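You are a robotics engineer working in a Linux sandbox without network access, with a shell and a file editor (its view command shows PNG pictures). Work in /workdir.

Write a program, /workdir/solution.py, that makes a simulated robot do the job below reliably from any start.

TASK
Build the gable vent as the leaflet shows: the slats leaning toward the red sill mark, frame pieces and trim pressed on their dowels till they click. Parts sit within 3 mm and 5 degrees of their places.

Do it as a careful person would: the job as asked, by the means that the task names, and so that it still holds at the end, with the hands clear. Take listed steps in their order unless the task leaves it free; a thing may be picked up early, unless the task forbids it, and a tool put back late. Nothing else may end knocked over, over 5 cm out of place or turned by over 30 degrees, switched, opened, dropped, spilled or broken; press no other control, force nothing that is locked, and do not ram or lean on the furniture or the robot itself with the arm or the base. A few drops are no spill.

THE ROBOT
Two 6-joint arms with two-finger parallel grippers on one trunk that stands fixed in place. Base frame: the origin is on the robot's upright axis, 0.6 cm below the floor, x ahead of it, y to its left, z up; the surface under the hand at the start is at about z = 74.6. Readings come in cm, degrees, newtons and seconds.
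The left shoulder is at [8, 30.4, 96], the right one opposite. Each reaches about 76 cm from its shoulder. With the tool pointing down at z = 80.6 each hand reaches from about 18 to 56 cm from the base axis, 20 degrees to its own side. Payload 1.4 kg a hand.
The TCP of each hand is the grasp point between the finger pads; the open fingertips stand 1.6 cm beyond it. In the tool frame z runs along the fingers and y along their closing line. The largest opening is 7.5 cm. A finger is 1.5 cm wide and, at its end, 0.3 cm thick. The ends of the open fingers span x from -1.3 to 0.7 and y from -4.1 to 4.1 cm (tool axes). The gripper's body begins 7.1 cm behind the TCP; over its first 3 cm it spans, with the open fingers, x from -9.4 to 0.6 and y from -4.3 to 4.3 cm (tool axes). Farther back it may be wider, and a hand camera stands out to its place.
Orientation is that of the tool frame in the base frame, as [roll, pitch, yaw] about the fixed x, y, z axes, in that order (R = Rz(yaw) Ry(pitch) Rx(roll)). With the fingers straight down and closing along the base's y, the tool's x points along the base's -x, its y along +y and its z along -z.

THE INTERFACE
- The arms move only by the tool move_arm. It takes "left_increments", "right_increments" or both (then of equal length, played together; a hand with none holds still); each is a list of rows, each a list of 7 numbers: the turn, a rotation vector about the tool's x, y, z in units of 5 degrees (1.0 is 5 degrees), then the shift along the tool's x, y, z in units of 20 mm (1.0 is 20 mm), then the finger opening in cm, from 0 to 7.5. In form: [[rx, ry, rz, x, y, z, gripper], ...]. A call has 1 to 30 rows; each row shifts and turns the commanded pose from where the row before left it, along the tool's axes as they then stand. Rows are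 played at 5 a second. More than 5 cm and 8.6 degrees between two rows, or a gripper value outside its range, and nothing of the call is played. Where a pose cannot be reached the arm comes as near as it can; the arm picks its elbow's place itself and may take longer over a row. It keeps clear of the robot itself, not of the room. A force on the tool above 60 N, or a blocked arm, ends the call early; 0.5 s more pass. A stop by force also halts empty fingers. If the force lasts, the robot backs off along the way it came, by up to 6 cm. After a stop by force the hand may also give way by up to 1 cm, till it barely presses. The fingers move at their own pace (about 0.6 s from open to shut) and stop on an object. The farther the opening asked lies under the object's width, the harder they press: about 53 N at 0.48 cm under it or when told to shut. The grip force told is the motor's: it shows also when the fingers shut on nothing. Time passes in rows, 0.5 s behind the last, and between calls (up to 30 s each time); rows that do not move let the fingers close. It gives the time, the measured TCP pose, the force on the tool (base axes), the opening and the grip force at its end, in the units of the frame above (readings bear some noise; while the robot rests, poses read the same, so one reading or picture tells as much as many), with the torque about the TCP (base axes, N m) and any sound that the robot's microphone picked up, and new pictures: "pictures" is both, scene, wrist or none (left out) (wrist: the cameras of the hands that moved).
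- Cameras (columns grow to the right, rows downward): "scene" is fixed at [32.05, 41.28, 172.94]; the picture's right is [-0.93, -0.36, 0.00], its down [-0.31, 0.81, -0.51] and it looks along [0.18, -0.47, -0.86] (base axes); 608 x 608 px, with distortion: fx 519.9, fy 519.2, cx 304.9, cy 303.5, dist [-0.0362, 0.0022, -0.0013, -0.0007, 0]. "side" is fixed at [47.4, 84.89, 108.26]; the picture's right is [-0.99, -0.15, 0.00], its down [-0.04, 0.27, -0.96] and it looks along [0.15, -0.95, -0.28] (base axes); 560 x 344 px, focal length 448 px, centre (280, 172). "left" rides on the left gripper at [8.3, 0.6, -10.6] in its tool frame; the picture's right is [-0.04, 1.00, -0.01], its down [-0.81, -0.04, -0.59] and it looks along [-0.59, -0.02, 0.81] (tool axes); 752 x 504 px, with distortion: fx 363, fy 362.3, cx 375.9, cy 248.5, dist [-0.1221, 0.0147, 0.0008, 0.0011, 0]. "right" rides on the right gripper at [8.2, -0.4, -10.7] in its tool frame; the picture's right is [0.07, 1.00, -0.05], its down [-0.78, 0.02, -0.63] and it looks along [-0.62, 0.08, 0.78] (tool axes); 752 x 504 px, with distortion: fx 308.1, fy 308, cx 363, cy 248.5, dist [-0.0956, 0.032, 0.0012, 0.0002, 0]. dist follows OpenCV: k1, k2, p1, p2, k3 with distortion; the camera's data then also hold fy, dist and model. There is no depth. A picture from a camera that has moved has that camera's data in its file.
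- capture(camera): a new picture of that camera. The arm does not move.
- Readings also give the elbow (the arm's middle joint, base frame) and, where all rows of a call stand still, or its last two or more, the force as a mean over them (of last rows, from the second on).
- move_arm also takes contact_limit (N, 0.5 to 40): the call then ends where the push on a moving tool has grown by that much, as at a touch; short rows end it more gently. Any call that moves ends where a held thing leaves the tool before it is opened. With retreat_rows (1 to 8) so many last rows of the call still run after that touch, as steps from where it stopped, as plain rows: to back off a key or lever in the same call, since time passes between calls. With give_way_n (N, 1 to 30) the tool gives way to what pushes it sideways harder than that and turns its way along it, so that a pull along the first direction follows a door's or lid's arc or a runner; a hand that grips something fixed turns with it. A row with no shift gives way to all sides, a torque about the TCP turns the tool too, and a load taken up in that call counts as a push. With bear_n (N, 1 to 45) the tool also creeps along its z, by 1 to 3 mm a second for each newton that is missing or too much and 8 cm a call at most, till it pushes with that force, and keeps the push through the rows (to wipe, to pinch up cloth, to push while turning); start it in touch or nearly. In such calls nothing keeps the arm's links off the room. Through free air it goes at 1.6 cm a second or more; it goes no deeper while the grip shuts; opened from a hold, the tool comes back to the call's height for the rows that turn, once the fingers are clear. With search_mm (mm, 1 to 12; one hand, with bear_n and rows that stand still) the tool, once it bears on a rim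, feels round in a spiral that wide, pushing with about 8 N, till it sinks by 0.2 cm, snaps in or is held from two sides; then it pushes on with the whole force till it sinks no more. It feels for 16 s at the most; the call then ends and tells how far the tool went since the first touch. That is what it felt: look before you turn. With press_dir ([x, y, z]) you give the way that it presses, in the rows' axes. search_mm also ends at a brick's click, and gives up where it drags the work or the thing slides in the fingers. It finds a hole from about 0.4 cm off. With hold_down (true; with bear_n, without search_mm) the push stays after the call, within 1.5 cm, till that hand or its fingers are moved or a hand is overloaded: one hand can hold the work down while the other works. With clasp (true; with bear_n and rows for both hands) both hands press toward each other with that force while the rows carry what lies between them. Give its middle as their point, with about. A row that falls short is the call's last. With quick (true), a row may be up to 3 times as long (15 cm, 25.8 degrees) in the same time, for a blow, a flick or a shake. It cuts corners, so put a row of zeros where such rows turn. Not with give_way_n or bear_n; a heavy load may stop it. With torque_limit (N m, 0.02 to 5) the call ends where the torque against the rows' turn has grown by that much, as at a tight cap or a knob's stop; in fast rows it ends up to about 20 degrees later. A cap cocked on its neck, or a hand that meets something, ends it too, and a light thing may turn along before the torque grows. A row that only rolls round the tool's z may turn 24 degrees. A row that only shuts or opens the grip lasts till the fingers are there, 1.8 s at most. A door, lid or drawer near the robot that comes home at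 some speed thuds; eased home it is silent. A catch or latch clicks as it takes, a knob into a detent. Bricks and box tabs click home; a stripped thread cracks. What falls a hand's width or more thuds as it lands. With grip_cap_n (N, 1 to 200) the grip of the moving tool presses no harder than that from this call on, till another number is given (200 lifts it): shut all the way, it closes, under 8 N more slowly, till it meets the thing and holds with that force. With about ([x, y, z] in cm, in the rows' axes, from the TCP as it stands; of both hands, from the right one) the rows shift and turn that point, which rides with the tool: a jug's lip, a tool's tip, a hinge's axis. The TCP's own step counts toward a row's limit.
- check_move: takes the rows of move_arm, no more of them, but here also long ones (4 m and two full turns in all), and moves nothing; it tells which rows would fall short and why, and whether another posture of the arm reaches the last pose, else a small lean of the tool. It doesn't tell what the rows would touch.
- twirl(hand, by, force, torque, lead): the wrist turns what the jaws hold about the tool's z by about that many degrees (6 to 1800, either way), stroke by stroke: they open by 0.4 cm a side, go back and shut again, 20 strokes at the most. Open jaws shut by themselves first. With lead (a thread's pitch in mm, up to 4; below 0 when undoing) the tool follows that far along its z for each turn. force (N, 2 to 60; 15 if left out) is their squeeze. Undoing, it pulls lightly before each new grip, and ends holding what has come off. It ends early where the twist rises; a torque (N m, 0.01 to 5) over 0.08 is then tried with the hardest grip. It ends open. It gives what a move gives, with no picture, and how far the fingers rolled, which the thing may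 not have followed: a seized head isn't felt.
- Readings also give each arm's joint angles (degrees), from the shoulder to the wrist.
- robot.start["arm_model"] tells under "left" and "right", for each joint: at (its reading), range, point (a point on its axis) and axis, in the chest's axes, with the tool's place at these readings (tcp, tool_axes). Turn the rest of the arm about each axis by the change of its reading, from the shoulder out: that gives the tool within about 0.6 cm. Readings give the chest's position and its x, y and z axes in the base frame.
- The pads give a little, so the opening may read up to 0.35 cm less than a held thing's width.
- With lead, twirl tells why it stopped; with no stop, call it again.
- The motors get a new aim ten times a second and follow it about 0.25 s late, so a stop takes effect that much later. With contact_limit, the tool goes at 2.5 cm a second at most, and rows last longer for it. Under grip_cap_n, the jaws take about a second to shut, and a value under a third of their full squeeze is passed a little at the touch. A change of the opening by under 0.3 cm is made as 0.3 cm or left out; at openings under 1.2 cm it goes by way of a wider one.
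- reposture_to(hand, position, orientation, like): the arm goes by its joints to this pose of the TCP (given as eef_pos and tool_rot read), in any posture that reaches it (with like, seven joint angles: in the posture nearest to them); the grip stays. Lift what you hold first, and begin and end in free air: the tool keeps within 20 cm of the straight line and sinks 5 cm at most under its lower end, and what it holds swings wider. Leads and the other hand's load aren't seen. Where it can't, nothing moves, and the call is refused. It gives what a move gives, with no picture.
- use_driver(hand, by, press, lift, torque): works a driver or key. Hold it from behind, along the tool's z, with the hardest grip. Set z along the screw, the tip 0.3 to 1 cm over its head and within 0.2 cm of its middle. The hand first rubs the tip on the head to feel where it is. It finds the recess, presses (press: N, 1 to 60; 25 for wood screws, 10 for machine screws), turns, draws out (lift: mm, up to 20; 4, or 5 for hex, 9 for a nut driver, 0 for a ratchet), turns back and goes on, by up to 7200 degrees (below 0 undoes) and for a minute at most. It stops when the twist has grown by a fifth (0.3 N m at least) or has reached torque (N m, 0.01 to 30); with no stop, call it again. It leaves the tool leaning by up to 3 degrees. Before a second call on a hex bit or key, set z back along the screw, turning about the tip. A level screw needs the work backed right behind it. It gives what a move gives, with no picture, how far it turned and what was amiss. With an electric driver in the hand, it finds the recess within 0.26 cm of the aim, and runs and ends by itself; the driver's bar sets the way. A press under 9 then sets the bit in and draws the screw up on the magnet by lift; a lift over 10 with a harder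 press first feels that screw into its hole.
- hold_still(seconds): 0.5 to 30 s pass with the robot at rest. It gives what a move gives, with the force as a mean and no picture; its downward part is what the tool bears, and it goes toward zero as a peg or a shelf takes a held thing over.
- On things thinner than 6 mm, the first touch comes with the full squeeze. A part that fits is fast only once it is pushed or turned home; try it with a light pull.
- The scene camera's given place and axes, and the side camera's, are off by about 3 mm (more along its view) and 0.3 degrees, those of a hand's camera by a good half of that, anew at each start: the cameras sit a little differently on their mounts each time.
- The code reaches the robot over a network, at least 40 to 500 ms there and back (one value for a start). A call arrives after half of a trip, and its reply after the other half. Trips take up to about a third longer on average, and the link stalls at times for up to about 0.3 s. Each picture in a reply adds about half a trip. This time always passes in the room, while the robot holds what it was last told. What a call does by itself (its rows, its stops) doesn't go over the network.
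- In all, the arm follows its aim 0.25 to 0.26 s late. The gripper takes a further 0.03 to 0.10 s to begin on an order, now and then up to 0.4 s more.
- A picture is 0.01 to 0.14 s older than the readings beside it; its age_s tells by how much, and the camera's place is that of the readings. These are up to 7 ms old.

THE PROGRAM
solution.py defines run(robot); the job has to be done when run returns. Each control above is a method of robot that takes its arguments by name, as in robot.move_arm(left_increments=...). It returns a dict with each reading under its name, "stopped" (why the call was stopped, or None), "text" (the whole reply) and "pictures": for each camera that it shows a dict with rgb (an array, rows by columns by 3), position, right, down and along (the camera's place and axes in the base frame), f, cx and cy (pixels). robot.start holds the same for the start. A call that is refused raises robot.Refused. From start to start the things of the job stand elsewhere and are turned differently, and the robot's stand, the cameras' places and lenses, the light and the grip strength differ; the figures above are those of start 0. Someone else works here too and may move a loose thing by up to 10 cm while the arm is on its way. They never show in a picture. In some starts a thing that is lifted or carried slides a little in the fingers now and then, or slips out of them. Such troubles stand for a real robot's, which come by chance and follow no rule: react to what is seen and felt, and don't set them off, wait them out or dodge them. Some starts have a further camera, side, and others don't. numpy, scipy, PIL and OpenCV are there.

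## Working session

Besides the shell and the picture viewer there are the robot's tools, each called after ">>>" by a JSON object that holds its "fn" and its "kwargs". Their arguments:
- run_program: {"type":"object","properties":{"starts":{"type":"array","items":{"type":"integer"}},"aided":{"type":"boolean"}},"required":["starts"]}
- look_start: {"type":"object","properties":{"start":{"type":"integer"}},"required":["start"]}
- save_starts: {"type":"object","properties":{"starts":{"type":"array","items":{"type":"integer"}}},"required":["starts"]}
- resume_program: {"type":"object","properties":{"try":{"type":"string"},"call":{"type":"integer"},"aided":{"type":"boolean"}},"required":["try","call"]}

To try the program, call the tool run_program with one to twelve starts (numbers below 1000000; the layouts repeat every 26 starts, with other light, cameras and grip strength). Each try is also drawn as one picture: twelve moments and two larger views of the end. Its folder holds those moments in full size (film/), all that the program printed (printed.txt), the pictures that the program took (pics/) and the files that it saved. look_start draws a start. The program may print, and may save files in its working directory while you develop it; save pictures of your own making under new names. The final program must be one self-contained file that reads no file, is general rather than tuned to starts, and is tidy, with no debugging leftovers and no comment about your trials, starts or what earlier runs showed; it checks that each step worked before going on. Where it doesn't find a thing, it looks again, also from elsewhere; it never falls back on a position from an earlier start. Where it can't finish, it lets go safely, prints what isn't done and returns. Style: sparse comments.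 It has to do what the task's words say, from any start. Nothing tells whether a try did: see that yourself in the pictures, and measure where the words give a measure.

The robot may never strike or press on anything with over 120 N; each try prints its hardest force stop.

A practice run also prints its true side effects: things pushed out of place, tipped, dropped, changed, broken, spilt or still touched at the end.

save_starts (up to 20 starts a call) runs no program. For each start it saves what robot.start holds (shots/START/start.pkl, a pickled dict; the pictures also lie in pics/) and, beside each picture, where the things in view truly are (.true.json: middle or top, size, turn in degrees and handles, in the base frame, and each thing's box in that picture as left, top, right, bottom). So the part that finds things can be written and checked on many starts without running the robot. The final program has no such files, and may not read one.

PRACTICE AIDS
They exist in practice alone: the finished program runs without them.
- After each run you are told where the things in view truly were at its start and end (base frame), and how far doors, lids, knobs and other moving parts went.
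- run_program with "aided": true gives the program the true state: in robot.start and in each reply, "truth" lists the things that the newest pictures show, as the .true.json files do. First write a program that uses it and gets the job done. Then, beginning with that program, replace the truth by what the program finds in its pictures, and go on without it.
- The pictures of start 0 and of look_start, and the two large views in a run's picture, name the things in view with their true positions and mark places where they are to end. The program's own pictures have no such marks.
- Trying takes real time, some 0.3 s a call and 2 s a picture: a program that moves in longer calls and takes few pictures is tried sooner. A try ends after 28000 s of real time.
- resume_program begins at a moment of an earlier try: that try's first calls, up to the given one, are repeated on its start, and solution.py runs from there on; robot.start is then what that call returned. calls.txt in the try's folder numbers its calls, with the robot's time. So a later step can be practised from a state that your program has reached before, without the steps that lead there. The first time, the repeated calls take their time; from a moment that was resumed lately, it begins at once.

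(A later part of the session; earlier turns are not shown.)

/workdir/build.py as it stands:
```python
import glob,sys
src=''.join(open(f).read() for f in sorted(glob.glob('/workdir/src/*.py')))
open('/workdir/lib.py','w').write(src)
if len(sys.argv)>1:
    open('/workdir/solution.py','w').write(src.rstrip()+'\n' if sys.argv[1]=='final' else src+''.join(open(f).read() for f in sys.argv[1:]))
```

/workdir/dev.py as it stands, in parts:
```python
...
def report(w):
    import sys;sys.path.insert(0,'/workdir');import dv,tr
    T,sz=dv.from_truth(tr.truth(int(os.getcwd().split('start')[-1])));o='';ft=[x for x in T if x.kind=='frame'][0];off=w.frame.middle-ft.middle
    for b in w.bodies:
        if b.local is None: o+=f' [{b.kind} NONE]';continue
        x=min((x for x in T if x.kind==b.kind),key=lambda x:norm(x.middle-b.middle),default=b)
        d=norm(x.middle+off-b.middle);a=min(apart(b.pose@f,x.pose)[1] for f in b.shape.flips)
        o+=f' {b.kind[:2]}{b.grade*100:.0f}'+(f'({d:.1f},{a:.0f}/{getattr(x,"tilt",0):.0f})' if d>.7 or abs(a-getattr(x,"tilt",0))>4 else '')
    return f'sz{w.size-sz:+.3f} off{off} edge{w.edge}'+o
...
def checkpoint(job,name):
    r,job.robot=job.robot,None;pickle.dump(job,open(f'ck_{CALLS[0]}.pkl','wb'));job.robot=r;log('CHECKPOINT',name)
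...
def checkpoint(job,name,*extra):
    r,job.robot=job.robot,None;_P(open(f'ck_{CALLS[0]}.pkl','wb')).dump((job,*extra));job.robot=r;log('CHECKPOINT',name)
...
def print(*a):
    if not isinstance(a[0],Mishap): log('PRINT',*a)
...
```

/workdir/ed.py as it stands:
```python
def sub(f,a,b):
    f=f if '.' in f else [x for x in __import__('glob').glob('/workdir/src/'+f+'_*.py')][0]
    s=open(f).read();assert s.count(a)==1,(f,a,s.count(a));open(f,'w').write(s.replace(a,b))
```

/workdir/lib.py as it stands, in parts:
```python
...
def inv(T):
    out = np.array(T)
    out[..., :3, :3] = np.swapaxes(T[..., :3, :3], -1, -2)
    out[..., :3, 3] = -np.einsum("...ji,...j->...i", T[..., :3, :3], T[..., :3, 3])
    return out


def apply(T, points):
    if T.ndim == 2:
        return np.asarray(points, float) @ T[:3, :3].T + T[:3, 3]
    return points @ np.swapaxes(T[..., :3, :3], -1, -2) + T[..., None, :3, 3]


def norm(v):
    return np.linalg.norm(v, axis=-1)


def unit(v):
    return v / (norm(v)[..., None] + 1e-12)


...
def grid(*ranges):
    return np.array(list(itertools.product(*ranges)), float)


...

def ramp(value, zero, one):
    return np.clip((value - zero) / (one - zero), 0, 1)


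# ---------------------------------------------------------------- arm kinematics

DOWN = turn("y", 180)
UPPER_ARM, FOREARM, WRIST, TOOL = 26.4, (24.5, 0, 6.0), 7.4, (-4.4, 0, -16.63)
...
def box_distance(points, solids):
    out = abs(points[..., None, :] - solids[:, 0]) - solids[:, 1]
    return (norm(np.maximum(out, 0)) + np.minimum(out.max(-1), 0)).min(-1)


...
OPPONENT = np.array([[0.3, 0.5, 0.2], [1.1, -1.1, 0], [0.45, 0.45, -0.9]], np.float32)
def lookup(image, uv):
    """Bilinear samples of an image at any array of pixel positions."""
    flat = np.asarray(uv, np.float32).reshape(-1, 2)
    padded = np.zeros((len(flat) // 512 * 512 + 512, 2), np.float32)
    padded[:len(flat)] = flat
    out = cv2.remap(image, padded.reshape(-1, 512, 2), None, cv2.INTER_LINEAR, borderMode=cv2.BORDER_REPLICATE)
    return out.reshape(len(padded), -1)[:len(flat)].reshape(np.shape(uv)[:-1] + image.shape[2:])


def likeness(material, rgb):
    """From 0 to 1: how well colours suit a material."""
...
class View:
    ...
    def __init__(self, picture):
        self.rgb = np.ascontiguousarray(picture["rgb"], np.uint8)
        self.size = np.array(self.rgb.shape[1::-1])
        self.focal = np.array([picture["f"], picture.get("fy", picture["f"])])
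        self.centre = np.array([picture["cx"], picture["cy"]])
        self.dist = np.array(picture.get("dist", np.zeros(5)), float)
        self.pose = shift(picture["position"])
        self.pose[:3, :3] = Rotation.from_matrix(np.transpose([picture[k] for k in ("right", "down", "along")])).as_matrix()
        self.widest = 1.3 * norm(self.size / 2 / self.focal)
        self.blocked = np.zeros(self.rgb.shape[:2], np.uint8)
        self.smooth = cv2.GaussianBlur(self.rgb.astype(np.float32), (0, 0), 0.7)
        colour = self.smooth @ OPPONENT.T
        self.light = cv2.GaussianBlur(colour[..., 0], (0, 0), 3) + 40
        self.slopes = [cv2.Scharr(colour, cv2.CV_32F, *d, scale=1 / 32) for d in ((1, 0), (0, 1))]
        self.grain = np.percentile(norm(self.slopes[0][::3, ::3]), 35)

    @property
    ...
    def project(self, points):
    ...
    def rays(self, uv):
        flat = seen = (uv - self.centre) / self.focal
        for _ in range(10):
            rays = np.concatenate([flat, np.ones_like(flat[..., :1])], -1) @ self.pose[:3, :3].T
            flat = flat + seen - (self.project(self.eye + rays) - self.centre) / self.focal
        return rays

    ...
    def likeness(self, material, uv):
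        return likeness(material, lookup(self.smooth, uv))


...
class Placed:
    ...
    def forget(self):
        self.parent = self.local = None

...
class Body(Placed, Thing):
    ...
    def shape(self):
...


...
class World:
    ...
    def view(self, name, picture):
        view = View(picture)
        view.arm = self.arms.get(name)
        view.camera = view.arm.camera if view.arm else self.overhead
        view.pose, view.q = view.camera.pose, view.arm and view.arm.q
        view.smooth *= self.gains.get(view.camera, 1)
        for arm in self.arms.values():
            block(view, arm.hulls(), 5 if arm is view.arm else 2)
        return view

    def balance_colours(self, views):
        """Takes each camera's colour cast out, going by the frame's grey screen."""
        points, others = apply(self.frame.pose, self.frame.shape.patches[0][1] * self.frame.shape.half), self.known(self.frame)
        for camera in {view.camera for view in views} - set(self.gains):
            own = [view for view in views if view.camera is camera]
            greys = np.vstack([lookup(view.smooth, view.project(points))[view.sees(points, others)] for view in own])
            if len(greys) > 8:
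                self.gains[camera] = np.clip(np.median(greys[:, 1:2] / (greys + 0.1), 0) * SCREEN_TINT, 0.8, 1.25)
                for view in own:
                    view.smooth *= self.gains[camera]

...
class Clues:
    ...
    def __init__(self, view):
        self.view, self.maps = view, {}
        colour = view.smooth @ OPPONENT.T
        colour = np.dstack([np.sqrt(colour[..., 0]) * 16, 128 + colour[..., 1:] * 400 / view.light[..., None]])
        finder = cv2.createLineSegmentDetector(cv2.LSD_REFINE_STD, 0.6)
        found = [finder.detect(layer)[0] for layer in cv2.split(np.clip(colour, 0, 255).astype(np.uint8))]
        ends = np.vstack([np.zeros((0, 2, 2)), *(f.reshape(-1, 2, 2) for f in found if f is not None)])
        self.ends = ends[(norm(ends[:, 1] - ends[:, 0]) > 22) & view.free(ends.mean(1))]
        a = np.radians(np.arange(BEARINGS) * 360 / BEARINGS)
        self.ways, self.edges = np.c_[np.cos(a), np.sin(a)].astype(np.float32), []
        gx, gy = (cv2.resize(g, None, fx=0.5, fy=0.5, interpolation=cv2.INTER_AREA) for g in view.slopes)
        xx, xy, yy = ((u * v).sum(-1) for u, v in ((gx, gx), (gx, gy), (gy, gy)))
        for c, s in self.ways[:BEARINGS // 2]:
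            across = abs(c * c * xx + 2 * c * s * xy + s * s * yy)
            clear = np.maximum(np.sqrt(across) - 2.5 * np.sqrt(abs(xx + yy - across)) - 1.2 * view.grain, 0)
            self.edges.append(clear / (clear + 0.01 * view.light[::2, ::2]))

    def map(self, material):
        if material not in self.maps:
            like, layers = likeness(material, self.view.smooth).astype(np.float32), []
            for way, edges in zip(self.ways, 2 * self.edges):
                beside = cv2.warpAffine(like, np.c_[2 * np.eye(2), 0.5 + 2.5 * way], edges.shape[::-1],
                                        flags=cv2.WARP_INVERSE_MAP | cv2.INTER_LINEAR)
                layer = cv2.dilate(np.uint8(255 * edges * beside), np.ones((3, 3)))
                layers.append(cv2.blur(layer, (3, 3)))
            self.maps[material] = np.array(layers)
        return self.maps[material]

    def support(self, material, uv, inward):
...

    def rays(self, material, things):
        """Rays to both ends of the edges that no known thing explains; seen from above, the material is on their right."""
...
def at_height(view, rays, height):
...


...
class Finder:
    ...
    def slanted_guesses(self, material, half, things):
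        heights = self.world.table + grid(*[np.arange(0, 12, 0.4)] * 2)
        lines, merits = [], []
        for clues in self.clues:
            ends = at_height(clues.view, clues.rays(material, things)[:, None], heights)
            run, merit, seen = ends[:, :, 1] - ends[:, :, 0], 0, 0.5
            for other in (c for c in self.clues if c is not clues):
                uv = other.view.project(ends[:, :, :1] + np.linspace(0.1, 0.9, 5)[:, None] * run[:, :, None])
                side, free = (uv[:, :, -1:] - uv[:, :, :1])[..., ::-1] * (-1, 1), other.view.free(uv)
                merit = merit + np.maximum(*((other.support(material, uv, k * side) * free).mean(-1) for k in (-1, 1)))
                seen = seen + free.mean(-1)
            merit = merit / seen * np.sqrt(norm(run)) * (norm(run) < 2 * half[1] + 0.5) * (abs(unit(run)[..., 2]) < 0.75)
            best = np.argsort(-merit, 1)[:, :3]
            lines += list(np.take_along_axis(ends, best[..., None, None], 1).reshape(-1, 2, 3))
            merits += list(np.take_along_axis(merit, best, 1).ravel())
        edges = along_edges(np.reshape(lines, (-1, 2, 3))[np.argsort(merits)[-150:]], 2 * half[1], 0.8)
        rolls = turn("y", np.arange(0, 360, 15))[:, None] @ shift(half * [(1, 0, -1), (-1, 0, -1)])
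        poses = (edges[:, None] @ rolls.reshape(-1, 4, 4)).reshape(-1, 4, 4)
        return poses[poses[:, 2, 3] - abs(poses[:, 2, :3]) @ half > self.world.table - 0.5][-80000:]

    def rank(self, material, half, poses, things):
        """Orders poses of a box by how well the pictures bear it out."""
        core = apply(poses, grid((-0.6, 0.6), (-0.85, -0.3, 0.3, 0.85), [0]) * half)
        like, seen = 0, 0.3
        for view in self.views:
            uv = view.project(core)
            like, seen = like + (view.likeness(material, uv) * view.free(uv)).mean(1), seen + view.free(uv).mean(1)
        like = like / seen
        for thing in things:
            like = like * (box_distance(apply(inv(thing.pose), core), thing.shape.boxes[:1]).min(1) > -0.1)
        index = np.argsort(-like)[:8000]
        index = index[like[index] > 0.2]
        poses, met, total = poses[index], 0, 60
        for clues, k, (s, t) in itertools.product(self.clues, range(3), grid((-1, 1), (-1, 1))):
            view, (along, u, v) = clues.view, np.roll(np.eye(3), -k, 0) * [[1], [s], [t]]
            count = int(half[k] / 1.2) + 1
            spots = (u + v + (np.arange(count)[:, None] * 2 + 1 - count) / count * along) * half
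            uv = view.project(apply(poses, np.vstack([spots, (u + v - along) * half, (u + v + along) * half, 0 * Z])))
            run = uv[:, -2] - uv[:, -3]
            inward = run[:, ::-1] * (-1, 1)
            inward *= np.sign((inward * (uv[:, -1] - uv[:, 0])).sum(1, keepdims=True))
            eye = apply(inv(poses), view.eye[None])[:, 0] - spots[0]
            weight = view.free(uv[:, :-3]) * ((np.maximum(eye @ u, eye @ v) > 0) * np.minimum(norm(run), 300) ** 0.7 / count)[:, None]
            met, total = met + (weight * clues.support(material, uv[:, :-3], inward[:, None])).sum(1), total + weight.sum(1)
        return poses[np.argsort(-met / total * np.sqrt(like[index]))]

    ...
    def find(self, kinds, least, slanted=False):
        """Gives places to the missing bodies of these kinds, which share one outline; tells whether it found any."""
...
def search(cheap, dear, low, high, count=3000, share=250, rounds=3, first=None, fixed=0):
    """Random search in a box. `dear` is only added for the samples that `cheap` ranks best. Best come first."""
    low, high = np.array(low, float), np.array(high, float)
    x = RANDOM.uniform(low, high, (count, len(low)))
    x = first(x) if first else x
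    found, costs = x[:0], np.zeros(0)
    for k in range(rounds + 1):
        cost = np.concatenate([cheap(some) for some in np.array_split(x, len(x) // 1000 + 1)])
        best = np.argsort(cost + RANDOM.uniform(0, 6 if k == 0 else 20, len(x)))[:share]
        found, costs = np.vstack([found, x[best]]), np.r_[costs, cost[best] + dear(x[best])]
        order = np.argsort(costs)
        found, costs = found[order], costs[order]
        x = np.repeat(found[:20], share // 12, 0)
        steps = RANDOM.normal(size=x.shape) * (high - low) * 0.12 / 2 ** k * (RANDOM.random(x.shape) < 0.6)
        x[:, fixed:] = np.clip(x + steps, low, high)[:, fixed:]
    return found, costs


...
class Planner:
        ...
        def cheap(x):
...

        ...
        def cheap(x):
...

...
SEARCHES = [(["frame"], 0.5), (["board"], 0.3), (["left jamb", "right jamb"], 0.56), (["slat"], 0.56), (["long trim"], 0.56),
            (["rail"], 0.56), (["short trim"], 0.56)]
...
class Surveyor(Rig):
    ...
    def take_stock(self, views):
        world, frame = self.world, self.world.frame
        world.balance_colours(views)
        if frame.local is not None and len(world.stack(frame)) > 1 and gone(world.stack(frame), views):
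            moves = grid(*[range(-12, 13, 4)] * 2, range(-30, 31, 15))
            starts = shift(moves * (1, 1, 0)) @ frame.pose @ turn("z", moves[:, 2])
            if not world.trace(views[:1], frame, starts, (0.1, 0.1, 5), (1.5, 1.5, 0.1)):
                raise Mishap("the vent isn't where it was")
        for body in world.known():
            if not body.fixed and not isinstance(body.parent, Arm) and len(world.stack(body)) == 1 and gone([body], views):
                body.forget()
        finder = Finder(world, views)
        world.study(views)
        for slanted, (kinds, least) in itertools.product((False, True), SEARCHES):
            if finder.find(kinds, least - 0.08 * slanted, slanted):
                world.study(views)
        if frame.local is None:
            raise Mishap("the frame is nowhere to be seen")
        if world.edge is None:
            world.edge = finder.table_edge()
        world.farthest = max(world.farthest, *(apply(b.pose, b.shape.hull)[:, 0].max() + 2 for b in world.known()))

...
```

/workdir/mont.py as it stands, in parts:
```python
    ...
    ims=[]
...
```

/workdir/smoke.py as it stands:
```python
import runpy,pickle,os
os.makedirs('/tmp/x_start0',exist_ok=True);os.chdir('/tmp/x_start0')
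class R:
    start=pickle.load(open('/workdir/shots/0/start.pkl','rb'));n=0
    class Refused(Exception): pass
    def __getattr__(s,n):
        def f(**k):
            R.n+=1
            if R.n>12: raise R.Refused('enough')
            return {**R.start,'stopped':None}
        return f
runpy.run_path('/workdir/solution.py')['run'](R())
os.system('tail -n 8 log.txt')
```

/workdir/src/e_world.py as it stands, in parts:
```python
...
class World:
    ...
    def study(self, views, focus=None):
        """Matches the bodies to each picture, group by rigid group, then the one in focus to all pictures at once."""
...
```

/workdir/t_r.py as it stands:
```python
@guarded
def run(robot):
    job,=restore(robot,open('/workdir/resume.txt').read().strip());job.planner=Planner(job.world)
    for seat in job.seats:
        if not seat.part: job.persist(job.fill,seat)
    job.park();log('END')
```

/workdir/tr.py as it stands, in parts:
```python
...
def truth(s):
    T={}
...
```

```bash
cd /workdir && cat > /tmp/e.py <<'E'
from ed import *
sub('a','''def ramp(value, zero, one):
    return np.clip((value - zero) / (one - zero), 0, 1)
''','''def ramp(value, zero, one):
    return np.clip((value - zero) / (one - zero), 0, 1)


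def in_batches(function, items, size):
    return np.concatenate([function(some) for some in np.array_split(items, len(items) // size + 1)])
''')
sub('g','np.concatenate([cheap(some) for some in np.array_split(x, len(x) // 1000 + 1)])','in_batches(cheap, x, 500)')
sub('c','''[:len(flat)].reshape(np.shape(uv)[:-1] + image.shape[2:])''','''[:len(flat)].reshape(np.shape(uv)[:-1] + image.shape[2:]).astype(np.float32)''')
sub('c','''        self.rgb = np.ascontiguousarray(picture["rgb"], np.uint8)
        self.size = np.array(self.rgb.shape[1::-1])
''','''        smooth = cv2.GaussianBlur(np.asarray(picture["rgb"], np.float32), (0, 0), 0.7)
        self.rgb, self.gain, self.size = np.uint8(smooth + 0.49), 1, np.array(smooth.shape[1::-1])
''')
sub('c','''        self.smooth = cv2.GaussianBlur(self.rgb.astype(np.float32), (0, 0), 0.7)
        colour = self.smooth @ OPPONENT.T
        self.light = cv2.GaussianBlur(colour[..., 0], (0, 0), 3) + 40
        self.slopes = [cv2.Scharr(colour, cv2.CV_32F, *d, scale=1 / 32) for d in ((1, 0), (0, 1))]
        self.grain = np.percentile(norm(self.slopes[0][::3, ::3]), 35)
''','''        colour = 100 * smooth @ OPPONENT.T
        self.light = np.uint16(cv2.GaussianBlur(colour[..., 0], (0, 0), 3) + 4000)
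        self.slopes = [np.int16(cv2.Scharr(colour, cv2.CV_32F, *d, scale=1 / 32)) for d in ((1, 0), (0, 1))]
        self.grain = float(np.percentile(norm(self.slopes[0][::3, ::3]), 35))
''')
sub('c','''        return likeness(material, lookup(self.smooth, uv))''','''        return likeness(material, lookup(self.rgb, uv) * self.gain)''')
sub('e','view.smooth *= self.gains.get(view.camera, 1)','view.gain = self.gains.get(view.camera, 1)')
sub('e','lookup(view.smooth, view.project(points))','lookup(view.rgb, view.project(points))')
sub('e','view.smooth *= self.gains[camera]','view.gain = self.gains[camera]')
sub('f','''        self.view, self.maps = view, {}
        colour = view.smooth @ OPPONENT.T
        colour = np.dstack([np.sqrt(colour[..., 0]) * 16, 128 + colour[..., 1:] * 400 / view.light[..., None]])''','''        self.view, self.material, self.layers = view, None, None
        colour = view.rgb * view.gain @ OPPONENT.T
        colour = np.dstack([np.sqrt(colour[..., 0]) * 16, 128 + colour[..., 1:] * 4e4 / view.light[..., None]])''')
sub('f','cv2.resize(g, None, fx=0.5','cv2.resize(np.float32(g), None, fx=0.5')
sub('f','self.edges.append(clear / (clear + 0.01 * view.light[::2, ::2]))','self.edges.append(np.uint8(255 * clear / (clear + 0.01 * view.light[::2, ::2])))')
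sub('f','''        if material not in self.maps:
            like, layers = likeness(material, self.view.smooth).astype(np.float32), []''','''        if material != self.material:
            like, layers = np.float32(likeness(material, np.float32(self.view.rgb * self.view.gain))), []''')
sub('f','np.uint8(255 * edges * beside)','np.uint8(edges * beside)')
sub('f','''            self.maps[material] = np.array(layers)
        return self.maps[material]''','''            self.material, self.layers = material, np.array(layers)
        return self.layers''')
sub('f','''        lines, merits = [], []
        for clues in self.clues:
            ends = at_height(clues.view, clues.rays(material, things)[:, None], heights)
            run, merit, seen = ends[:, :, 1] - ends[:, :, 0], 0, 0.5
            for other in (c for c in self.clues if c is not clues):
                uv = other.view.project(ends[:, :, :1] + np.linspace(0.1, 0.9, 5)[:, None] * run[:, :, None])
                side, free = (uv[:, :, -1:] - uv[:, :, :1])[..., ::-1] * (-1, 1), other.view.free(uv)
                merit = merit + np.maximum(*((other.support(material, uv, k * side) * free).mean(-1) for k in (-1, 1)))
                seen = seen + free.mean(-1)
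            merit = merit / seen * np.sqrt(norm(run)) * (norm(run) < 2 * half[1] + 0.5) * (abs(unit(run)[..., 2]) < 0.75)
            best =''','''        lines, merits = [], []

        def merit_of(ends):
            run, merit, seen = ends[:, :, 1] - ends[:, :, 0], 0, 0.5
            for other in (c for c in self.clues if c is not clues):
                uv = other.view.project(ends[:, :, :1] + np.linspace(0.1, 0.9, 5)[:, None] * run[:, :, None])
                side, free = (uv[:, :, -1:] - uv[:, :, :1])[..., ::-1] * (-1, 1), other.view.free(uv)
                merit = merit + np.maximum(*((other.support(material, uv, k * side) * free).mean(-1) for k in (-1, 1)))
                seen = seen + free.mean(-1)
            return merit / seen * np.sqrt(norm(run)) * (norm(run) < 2 * half[1] + 0.5) * (abs(unit(run)[..., 2]) < 0.75)

        for clues in self.clues:
            ends = at_height(clues.view, clues.rays(material, things)[:, None], heights)
            merit = in_batches(merit_of, ends, 20)
            best =''')
sub('f','''        core = apply(poses, grid((-0.6, 0.6), (-0.85, -0.3, 0.3, 0.85), [0]) * half)
        like, seen = 0, 0.3
        for view in self.views:
            uv = view.project(core)
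            like, seen = like + (view.likeness(material, uv) * view.free(uv)).mean(1), seen + view.free(uv).mean(1)
        like = like / seen
        for thing in things:
            like = like * (box_distance(apply(inv(thing.pose), core), thing.shape.boxes[:1]).min(1) > -0.1)
        index =''','''        def colour_match(some):
            core, like, seen = apply(some, grid((-0.6, 0.6), (-0.85, -0.3, 0.3, 0.85), [0]) * half), 0, 0.3
            for view in self.views:
                uv = view.project(core)
                like, seen = like + (view.likeness(material, uv) * view.free(uv)).mean(1), seen + view.free(uv).mean(1)
            for thing in things:
                like = like * (box_distance(apply(inv(thing.pose), core), thing.shape.boxes[:1]).min(1) > -0.1)
            return like / seen

        like = in_batches(colour_match, poses, 5000)
        index =''')
E
PYTHONPATH=. python3 /tmp/e.py; grep -n smooth src/*.py | grep -v c_vision; python3 build.py dev.py; python3 rp.py runs/024_start13; python3 -c "
import lib,resource;print(resource.getrusage(0).ru_maxrss//1024)"; free -m
```

```text
(154, 0)
(321, 64)
[array([ 40.61, -38.47,  74.24]), array([47.77, 18.55, 74.18])] [[48.0, 20.6, 76.2], [40.6, -38.4, 76.2]]
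(321, 66) [ 38.2  -11.09  74.4 ] -91.88542945748094 [ 1.   -0.09 24.  ]
(321, 67)
82
               total        used        free      shared  buff/cache   available
Mem:            3984         378        3525          13         309        3606
Swap:              0           0           0
```

```bash
cd /workdir && ls runs/024_start13/ov | head -20 | tr '\n' ' '; python3 mont.py 2 1 runs/024_start13/ov/041{s,l}.jpg
```

```text
004s.jpg 006s.jpg 010l.jpg 014r.jpg 018l.jpg 021l.jpg 024l.jpg 027l.jpg 031r.jpg 034r.jpg 037r.jpg 040r.jpg 041l.jpg 041r.jpg 041s.jpg 044r.jpg 055r.jpg 055s.jpg 059l.jpg 066l.jpg 
```

View /workdir/v/m.png

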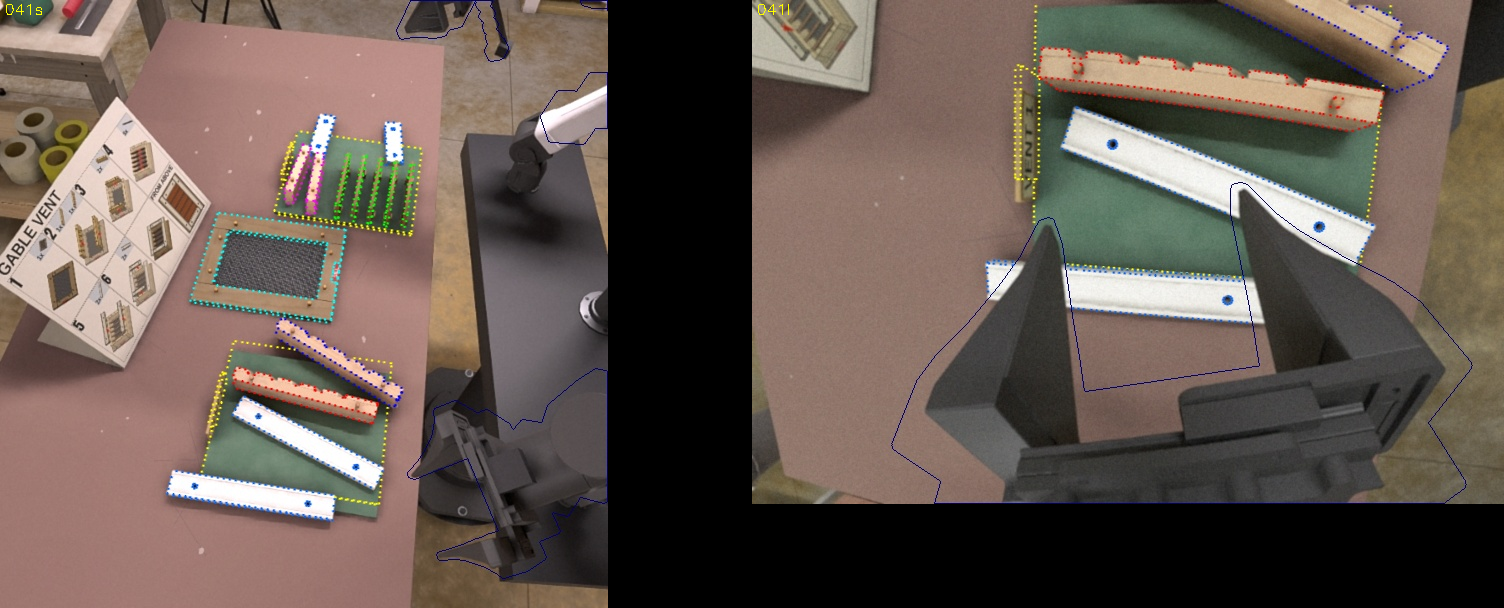

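```bash
cd /workdir && cat > /tmp/e.py <<'E'
from ed import *
sub('i','''        for slanted, (kinds, least) in itertools.product((False, True), SEARCHES):
            if finder.find(kinds, least - 0.08 * slanted, slanted):
                world.study(views)
''','''        for slanted in (False, True):
            # The boards' rims are surer once it is known what lies over them.
            for board in world.boards if slanted and world.edge is None else ():
                board.forget()
            for kinds, least in SEARCHES:
                if finder.find(kinds, least - 0.08 * slanted, slanted):
                    world.study(views)
''')
sub('dev.py',"tr.truth(int(os.getcwd().split('start')[-1]))","tr.truth(int(os.getcwd().split('start')[-1])%26)")
E
PYTHONPATH=. python3 /tmp/e.py; python3 build.py dev.py; python3 rp.py runs/024_start13; python3 smoke.py
```

```text
(154, 0)
(320, 74)
[array([ 40.6 , -38.48,  74.24]), array([47.75, 18.73, 74.2 ])] [[48.0, 20.6, 76.2], [40.6, -38.4, 76.2]]
(320, 77) [ 38.4  -10.98  74.39] -91.85207988682107 [ 1.   -0.09 24.  ]
(320, 77)
  6  see s fr74/147 
  9  see l fr63/101 
 12 PRINT Stopping: enough
 12 give_up 
 12  PRINT enough
 12  PRINT enough
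 12 PRINT Not done: left jamb, right jamb, head rail, sill rail, slat 5, slat 4, slat 3, slat 2, slat 1, left trim, right trim, head trim, sill trim
 12 END 1s 1cpu MB 143
```

>>> {"fn": "run_program", "kwargs": {"starts": [0,1,2,3,4,5,6,7], "aided": true}}

```text
start 0: the program ran to its end; ended at 1427 s after 871 calls; force stops 1, the hardest at 60 N; side effects: none; picture: runs/026_start0/film.png
truly, at the start (base frame, cm): screened back frame middle [58.8, -15.2, 75.6], turned -94.0 degrees; cedar slat middle [32.6, -37.8, 77.9], turned 98.0 degrees; cedar slat middle [36.8, -36.8, 77.9], turned 90.0 degrees; cedar slat middle [40.3, -36.8, 77.9], turned 90.0 degrees; cedar slat middle [43.9, -36.8, 77.9], turned 90.0 degrees; cedar slat middle [47.4, -36.8, 77.9], turned 90.0 degrees; left jamb middle [47.8, 17.9, 78.2], turned 84.0 degrees; right jamb middle [51.5, 8.0, 78.2], turned -102.0 degrees; frame rail middle [51.9, -36.8, 78.2], turned -99.0 degrees; frame rail middle [58.8, -35.8, 78.2], turned 82.0 degrees; long trim middle [55.6, 30.6, 76.1], turned -91.0 degrees; long trim middle [49.3, 24.3, 76.1], turned 82.0 degrees; short trim middle [34.7, -50.7, 76.1], turned 12.0 degrees; short trim middle [61.3, -52.7, 76.1], turned 104.0 degrees; slat board middle [46.1, -41.3, 76.9], turned -90.0 degrees; jamb board middle [48.6, 20.4, 76.9], turned -97.0 degrees
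truly, at the end (base frame, cm): screened back frame middle [41.1, -13.0, 75.6], turned -85.0 degrees; cedar slat middle [49.1, -12.3, 77.9], turned -85.0 degrees; cedar slat middle [45.1, -12.6, 77.9], turned -85.0 degrees; cedar slat middle [41.1, -13.0, 77.9], turned -85.0 degrees; cedar slat middle [37.1, -13.3, 77.9], turned -85.0 degrees; cedar slat middle [33.1, -13.7, 77.9], turned 95.0 degrees; left jamb middle [40.4, -5.0, 78.5], turned -85.0 degrees; right jamb middle [41.7, -21.0, 78.5], turned -85.0 degrees; frame rail middle [52.7, -12.0, 78.5], turned 95.0 degrees; frame rail middle [29.5, -14.0, 78.5], turned 95.0 degrees; long trim middle [40.4, -4.7, 81.1], turned -85.0 degrees; long trim middle [41.8, -21.3, 81.1], turned -85.0 degrees; short trim middle [29.4, -14.0, 80.8], turned -85.0 degrees; short trim middle [52.7, -12.0, 81.1], turned -85.0 degrees; slat board middle [46.0, -41.3, 76.9], turned -90.0 degrees

start 1: the program ran to its end; ended at 1094 s after 736 calls; force stops 0; side effects: none; picture: runs/026_start1/film.png
truly, at the start (base frame, cm): screened back frame middle [56.8, 0.7, 75.0], turned -88.0 degrees; cedar slat middle [38.3, -25.8, 77.4], turned 82.0 degrees; cedar slat middle [41.7, -27.2, 77.4], turned 82.0 degrees; cedar slat middle [45.3, -27.7, 77.4], turned 82.0 degrees; cedar slat middle [48.9, -28.3, 77.4], turned 82.0 degrees; cedar slat middle [51.2, -28.5, 77.4], turned 82.0 degrees; left jamb middle [43.3, 27.5, 77.7], turned 96.0 degrees; right jamb middle [41.7, 19.3, 77.7], turned 107.0 degrees; frame rail middle [57.5, -30.7, 77.7], turned 93.0 degrees; frame rail middle [67.0, -26.5, 75.8], turned 37.0 degrees; long trim middle [48.8, 42.8, 75.6], turned -74.0 degrees; long trim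 middle [45.0, 34.5, 75.6], turned 99.0 degrees; short trim middle [40.4, -42.6, 75.6], turned -157.0 degrees; short trim middle [67.8, -38.3, 75.2], turned 72.0 degrees; jamb board middle [46.6, 32.3, 76.3], turned -73.0 degrees; slat board middle [50.5, -33.2, 76.3], turned -98.0 degrees
truly, at the end (base frame, cm): screened back frame middle [41.7, -2.7, 75.0], turned -112.0 degrees; cedar slat middle [49.3, -5.8, 77.4], turned 68.0 degrees; cedar slat middle [45.5, -4.2, 77.4], turned 68.0 degrees; cedar slat middle [41.7, -2.7, 77.4], turned 68.0 degrees; cedar slat middle [34.0, 0.4, 77.4], turned 68.0 degrees; cedar slat middle [37.9, -1.1, 77.4], turned 68.0 degrees; left jamb middle [44.8, 5.0, 78.0], turned -112.0 degrees; right jamb middle [38.5, -10.3, 78.0], turned -112.0 degrees; frame rail middle [52.7, -7.2, 78.0], turned -112.0 degrees; frame rail middle [30.6, 1.9, 78.0], turned -112.0 degrees; long trim middle [38.4, -10.5, 80.7], turned -112.0 degrees; long trim middle [44.9, 5.2, 80.7], turned 68.0 degrees; short trim middle [52.7, -7.2, 80.7], turned -112.0 degrees; short trim middle [30.6, 1.9, 80.7], turned 68.0 degrees; jamb board middle [46.6, 32.3, 76.3], turned -73.0 degrees; slat board middle [50.8, -33.2, 76.3], turned -98.0 degrees

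start 2: the program ran to its end; ended at 1078 s after 675 calls; force stops 0; side effects: none; picture: runs/026_start2/film.png
truly, at the start (base frame, cm): screened back frame middle [50.3, 6.9, 76.0], turned -6.0 degrees; cedar slat middle [34.6, -23.8, 78.2], turned 98.0 degrees; cedar slat middle [38.1, -23.3, 78.2], turned 98.0 degrees; cedar slat middle [41.6, -22.8, 78.2], turned -82.0 degrees; cedar slat middle [45.1, -22.4, 78.2], turned 98.0 degrees; cedar slat middle [48.5, -21.9, 78.2], turned 98.0 degrees; left jamb middle [31.7, 32.6, 76.9], turned -158.0 degrees; right jamb middle [37.2, 26.8, 78.6], turned 97.0 degrees; frame rail middle [51.9, -21.6, 78.6], turned 94.0 degrees; frame rail middle [56.6, -19.5, 78.6], turned 98.0 degrees; long trim middle [40.2, 45.8, 76.5], turned 88.0 degrees; long trim middle [38.2, 39.6, 76.5], turned 91.0 degrees; short trim middle [38.7, -39.3, 76.5], turned 38.0 degrees; short trim middle [68.4, -32.5, 76.1], turned -177.0 degrees; slat board middle [47.9, -26.5, 77.2], turned -82.0 degrees; jamb board middle [38.8, 36.3, 77.2], turned -89.0 degrees
truly, at the end (base frame, cm): screened back frame middle [38.6, 6.1, 76.0], turned -4.0 degrees; cedar slat middle [39.1, 14.0, 78.3], turned -4.0 degrees; cedar slat middle [38.8, 10.1, 78.3], turned -4.0 degrees; cedar slat middle [38.5, 6.1, 78.3], turned 176.0 degrees; cedar slat middle [38.3, 2.1, 78.3], turned 176.0 degrees; cedar slat middle [38.0, -1.8, 78.3], turned 176.0 degrees; left jamb middle [30.6, 6.6, 78.9], turned -4.0 degrees; right jamb middle [46.5, 5.5, 78.9], turned -4.0 degrees; frame rail middle [37.7, -5.5, 78.9], turned -4.0 degrees; frame rail middle [39.4, 17.6, 78.9], turned -4.0 degrees; long trim middle [46.8, 5.5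, 81.4], turned -4.0 degrees; long trim middle [30.3, 6.7, 81.4], turned -4.0 degrees; short trim middle [39.4, 17.6, 81.4], turned 176.0 degrees; short trim middle [37.7, -5.5, 81.4], turned 176.0 degrees; jamb board middle [38.8, 36.3, 77.2], turned -89.0 degrees; slat board middle [47.5, -26.5, 77.2], turned -82.0 degrees

start 3: the program ran to its end; ended at 1116 s after 568 calls; force stops 0; side effects: none; picture: runs/026_start3/film.png
truly, at the start (base frame, cm): screened back frame middle [52.3, -11.6, 75.1], turned -169.0 degrees; cedar slat middle [32.8, -38.2, 77.3], turned 96.0 degrees; cedar slat middle [36.3, -37.8, 77.3], turned 96.0 degrees; cedar slat middle [39.8, -37.4, 77.3], turned 96.0 degrees; cedar slat middle [43.3, -37.1, 77.3], turned 96.0 degrees; cedar slat middle [46.8, -36.7, 77.3], turned 96.0 degrees; left jamb middle [29.5, 11.0, 75.9], turned -96.0 degrees; right jamb middle [48.2, 13.9, 75.9], turned -110.0 degrees; frame rail middle [50.6, -37.2, 77.6], turned 103.0 degrees; frame rail middle [54.8, -37.6, 77.6], turned -75.0 degrees; long trim middle [50.8, 32.5, 75.6], turned 82.0 degrees; long trim middle [46.4, 25.3, 75.6], turned 81.0 degrees; short trim middle [36.3, -53.5, 75.6], turned 113.0 degrees; short trim middle [54.0, -50.3, 75.6], turned -173.0 degrees; slat board middle [45.9, -41.3, 76.3], turned -84.0 degrees; jamb board middle [45.7, 23.3, 76.3], turned -95.0 degrees
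truly, at the end (base frame, cm): screened back frame middle [52.3, -11.6, 75.1], turned -169.0 degrees; cedar slat middle [32.8, -38.2, 77.3], turned 96.0 degrees; cedar slat middle [36.3, -37.8, 77.3], turned 96.0 degrees; cedar slat middle [39.8, -37.4, 77.3], turned 96.0 degrees; cedar slat middle [43.3, -37.1, 77.3], turned 96.0 degrees; cedar slat middle [46.8, -36.7, 77.3], turned 96.0 degrees; left jamb middle [37.9, -15.0, 76.8], turned -164.0 degrees; right jamb middle [48.2, 13.9, 75.9], turned -83.0 degrees; frame rail middle [50.6, -37.2, 77.6], turned 103.0 degrees; frame rail middle [54.8, -37.6, 77.6], turned -75.0 degrees; long trim middle [50.8, 32.5, 75.6], turned 82.0 degrees; long trim middle [46.4, 25.3, 75.6], turned 81.0 degrees; short trim middle [36.3, -53.5, 75.6], turned 113.0 degrees; short trim middle [54.0, -50.3, 75.6], turned -173.0 degrees; slat board middle [45.9, -41.3, 76.3], turned -84.0 degrees

start 4: the program ran to its end; ended at 1940 s after 1033 calls; force stops 0; side effects: gv right was pushed out of place; picture: runs/026_start4/film.png
truly, at the start (base frame, cm): screened back frame middle [64.6, -2.6, 76.1], turned 172.0 degrees; cedar slat middle [34.1, -28.3, 78.4], turned 90.0 degrees; cedar slat middle [37.7, -28.3, 78.4], turned 90.0 degrees; cedar slat middle [41.4, -28.3, 78.4], turned 90.0 degrees; cedar slat middle [43.5, -30.5, 78.4], turned 91.0 degrees; cedar slat middle [48.6, -28.2, 78.4], turned 90.0 degrees; left jamb middle [52.4, 25.3, 78.7], turned 91.0 degrees; right jamb middle [52.8, 18.5, 78.7], turned 81.0 degrees; frame rail middle [33.2, -44.8, 76.8], turned 67.0 degrees; frame rail middle [65.3, -25.0, 76.5], turned 1.0 degrees; long trim middle [60.5, 42.5, 76.4], turned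 60.0 degrees; long trim middle [54.8, 31.3, 76.6], turned 90.0 degrees; short trim middle [44.7, -44.4, 76.6], turned 177.0 degrees; short trim middle [65.9, -41.1, 76.3], turned -12.0 degrees; slat board middle [47.3, -32.8, 77.4], turned -90.0 degrees; jamb board middle [55.0, 27.8, 77.4], turned -95.0 degrees
truly, at the end (base frame, cm): screened back frame middle [43.4, -17.1, 76.1], turned 109.0 degrees; cedar slat middle [39.5, -18.5, 78.4], turned -71.0 degrees; cedar slat middle [43.4, -17.1, 78.4], turned 109.0 degrees; cedar slat middle [47.3, -15.8, 78.4], turned -71.0 degrees; cedar slat middle [51.2, -14.5, 78.4], turned -71.0 degrees; cedar slat middle [35.6, -19.7, 78.4], turned -71.0 degrees; left jamb middle [46.0, -24.9, 79.0], turned 109.0 degrees; right jamb middle [40.8, -9.4, 79.0], turned 109.0 degrees; frame rail middle [32.1, -20.9, 79.0], turned 109.0 degrees; frame rail middle [54.7, -13.3, 79.0], turned 109.0 degrees; long trim middle [50.3, -32.0, 77.2], turned -69.0 degrees; long trim middle [54.8, 31.3, 76.6], turned 90.0 degrees; short trim middle [55.4, -59.6, 75.7], turned -151.0 degrees; short trim middle [71.0, -47.7, 76.2], turned 7.0 degrees; slat board middle [46.4, -47.4, 77.4], turned -60.0 degrees

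start 5: the program ran to its end; ended at 1909 s after 1219 calls; force stops 0; side effects: none; picture: runs/026_start5/film.png
truly, at the start (base frame, cm): screened back frame middle [59.4, -7.3, 75.7], turned -79.0 degrees; cedar slat middle [37.6, -29.0, 78.1], turned 73.0 degrees; cedar slat middle [41.1, -30.0, 78.1], turned 73.0 degrees; cedar slat middle [44.6, -31.1, 78.1], turned 73.0 degrees; cedar slat middle [48.1, -32.1, 78.1], turned 73.0 degrees; cedar slat middle [51.6, -33.2, 78.1], turned 73.0 degrees; left jamb middle [50.6, 13.8, 78.4], turned 88.0 degrees; right jamb middle [47.6, 21.2, 78.4], turned -103.0 degrees; frame rail middle [55.0, -33.0, 78.4], turned 73.0 degrees; frame rail middle [65.4, -26.3, 76.2], turned -146.0 degrees; long trim middle [51.9, 34.9, 76.3], turned 75.0 degrees; long trim middle [50.4, 28.8, 76.3], turned 80.0 degrees; short trim middle [43.2, -47.8, 76.3], turned 148.0 degrees; short trim middle [56.1, -49.3, 76.3], turned -49.0 degrees; jamb board middle [50.3, 25.3, 77.0], turned -100.0 degrees; slat board middle [49.0, -37.2, 77.0], turned -107.0 degrees
truly, at the end (base frame, cm): screened back frame middle [47.5, -2.8, 75.7], turned -132.0 degrees; cedar slat middle [53.6, -8.4, 78.1], turned 48.0 degrees; cedar slat middle [50.6, -5.5, 78.1], turned 48.0 degrees; cedar slat middle [47.5, -2.8, 78.1], turned 48.0 degrees; cedar slat middle [41.4, 2.7, 78.1], turned 48.0 degrees; cedar slat middle [44.4, -0.1, 78.1], turned 48.0 degrees; left jamb middle [53.1, 3.3, 78.7], turned -132.0 degrees; right jamb middle [42.0, -8.9, 78.7], turned -132.0 degrees; frame rail middle [56.4, -10.9, 78.7], turned 48.0 degrees; frame rail middle [38.6, 5.3, 78.7], turned -132.0 degrees; long trim middle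 [41.8, -9.1, 81.4], turned 48.0 degrees; long trim middle [53.3, 3.6, 81.4], turned 48.0 degrees; short trim middle [56.4, -10.9, 81.4], turned -132.0 degrees; short trim middle [38.6, 5.3, 81.4], turned 48.0 degrees; slat board middle [49.0, -37.2, 77.0], turned -107.0 degrees; jamb board middle [51.2, 27.2, 77.0], turned -102.0 degrees

start 6: the program ran to its end; ended at 2048 s after 1151 calls; force stops 0; side effects: none; picture: runs/026_start6/film.png
truly, at the start (base frame, cm): screened back frame middle [53.4, 0.6, 75.9], turned 95.0 degrees; cedar slat middle [35.4, -26.5, 78.3], turned 97.0 degrees; cedar slat middle [39.1, -26.0, 78.3], turned 97.0 degrees; cedar slat middle [42.9, -25.5, 78.3], turned 97.0 degrees; cedar slat middle [46.6, -25.1, 78.3], turned 97.0 degrees; cedar slat middle [50.4, -24.6, 78.3], turned 97.0 degrees; left jamb middle [42.7, 18.1, 78.7], turned -93.0 degrees; right jamb middle [43.2, 23.5, 78.7], turned -85.0 degrees; frame rail middle [54.6, -25.4, 78.7], turned -81.0 degrees; frame rail middle [58.2, -23.2, 78.7], turned 104.0 degrees; long trim middle [42.5, 40.4, 76.5], turned 94.0 degrees; long trim middle [42.3, 32.0, 76.5], turned -87.0 degrees; short trim middle [51.8, -41.5, 76.5], turned -20.0 degrees; short trim middle [66.8, -34.9, 76.4], turned -7.0 degrees; jamb board middle [43.8, 29.7, 77.2], turned -86.0 degrees; slat board middle [49.6, -29.5, 77.2], turned -83.0 degrees
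truly, at the end (base frame, cm): screened back frame middle [40.4, 0.1, 75.9], turned 97.0 degrees; cedar slat middle [31.9, -0.9, 78.4], turned 97.0 degrees; cedar slat middle [36.2, -0.4, 78.4], turned 97.0 degrees; cedar slat middle [40.4, 0.1, 78.4], turned 97.0 degrees; cedar slat middle [44.6, 0.6, 78.4], turned -83.0 degrees; cedar slat middle [45.8, 50.8, 77.4], turned -40.0 degrees; left jamb middle [41.4, -8.4, 79.0], turned 97.0 degrees; right jamb middle [39.4, 8.6, 79.0], turned 97.0 degrees; frame rail middle [28.1, -1.4, 79.0], turned -83.0 degrees; frame rail middle [52.8, 1.5, 79.0], turned -83.0 degrees; long trim middle [42.5, 40.4, 76.5], turned 94.0 degrees; long trim middle [42.3, 32.0, 76.5], turned -87.0 degrees; short trim middle [51.8, -41.5, 76.5], turned -20.0 degrees; short trim middle [66.8, -34.9, 76.4], turned -7.0 degrees; jamb board middle [43.8, 29.7, 77.2], turned -86.0 degrees

start 7: the program ran to its end; ended at 1443 s after 797 calls; force stops 0; side effects: none; picture: runs/026_start7/film.png
truly, at the start (base frame, cm): screened back frame middle [64.0, -12.7, 74.9], turned 0.0 degrees; cedar slat middle [35.5, -37.9, 77.3], turned 80.0 degrees; cedar slat middle [39.2, -38.5, 77.3], turned 81.0 degrees; cedar slat middle [43.0, -39.0, 77.3], turned 81.0 degrees; cedar slat middle [46.7, -39.6, 77.3], turned 81.0 degrees; cedar slat middle [50.4, -40.2, 77.3], turned 81.0 degrees; left jamb middle [50.6, 15.5, 77.6], turned 87.0 degrees; right jamb middle [53.3, 8.4, 77.6], turned -89.0 degrees; frame rail middle [53.8, -39.2, 77.6], turned 77.0 degrees; frame rail middle [60.8, -40.9, 77.6], turned -87.0 degrees; long trim middle [47.9, 29.6, 75.4], turned -87.0 degrees; long trim middle [52.1, 22.2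, 75.4], turned 87.0 degrees; short trim middle [34.5, -52.4, 75.4], turned -176.0 degrees; short trim middle [52.0, -56.4, 75.4], turned 170.0 degrees; jamb board middle [53.6, 19.6, 76.2], turned -90.0 degrees; slat board middle [48.3, -44.7, 76.2], turned -99.0 degrees
truly, at the end (base frame, cm): screened back frame middle [44.5, -11.5, 74.9], turned -2.0 degrees; cedar slat middle [44.8, -3.0, 77.3], turned 178.0 degrees; cedar slat middle [44.5, -7.3, 77.3], turned 178.0 degrees; cedar slat middle [44.4, -11.5, 77.3], turned 178.0 degrees; cedar slat middle [44.3, -15.8, 77.3], turned 178.0 degrees; cedar slat middle [44.2, -20.0, 77.3], turned 178.0 degrees; left jamb middle [36.0, -11.3, 78.0], turned -2.0 degrees; right jamb middle [53.0, -11.8, 78.0], turned -2.0 degrees; frame rail middle [44.9, 0.8, 78.0], turned 178.0 degrees; frame rail middle [44.1, -23.9, 78.0], turned 178.0 degrees; long trim middle [53.3, -11.8, 80.7], turned 178.0 degrees; long trim middle [35.7, -11.3, 80.7], turned -2.0 degrees; short trim middle [44.9, 0.8, 80.7], turned 178.0 degrees; short trim middle [44.1, -23.9, 80.7], turned 178.0 degrees; slat board middle [48.5, -44.7, 76.2], turned -99.0 degrees
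```

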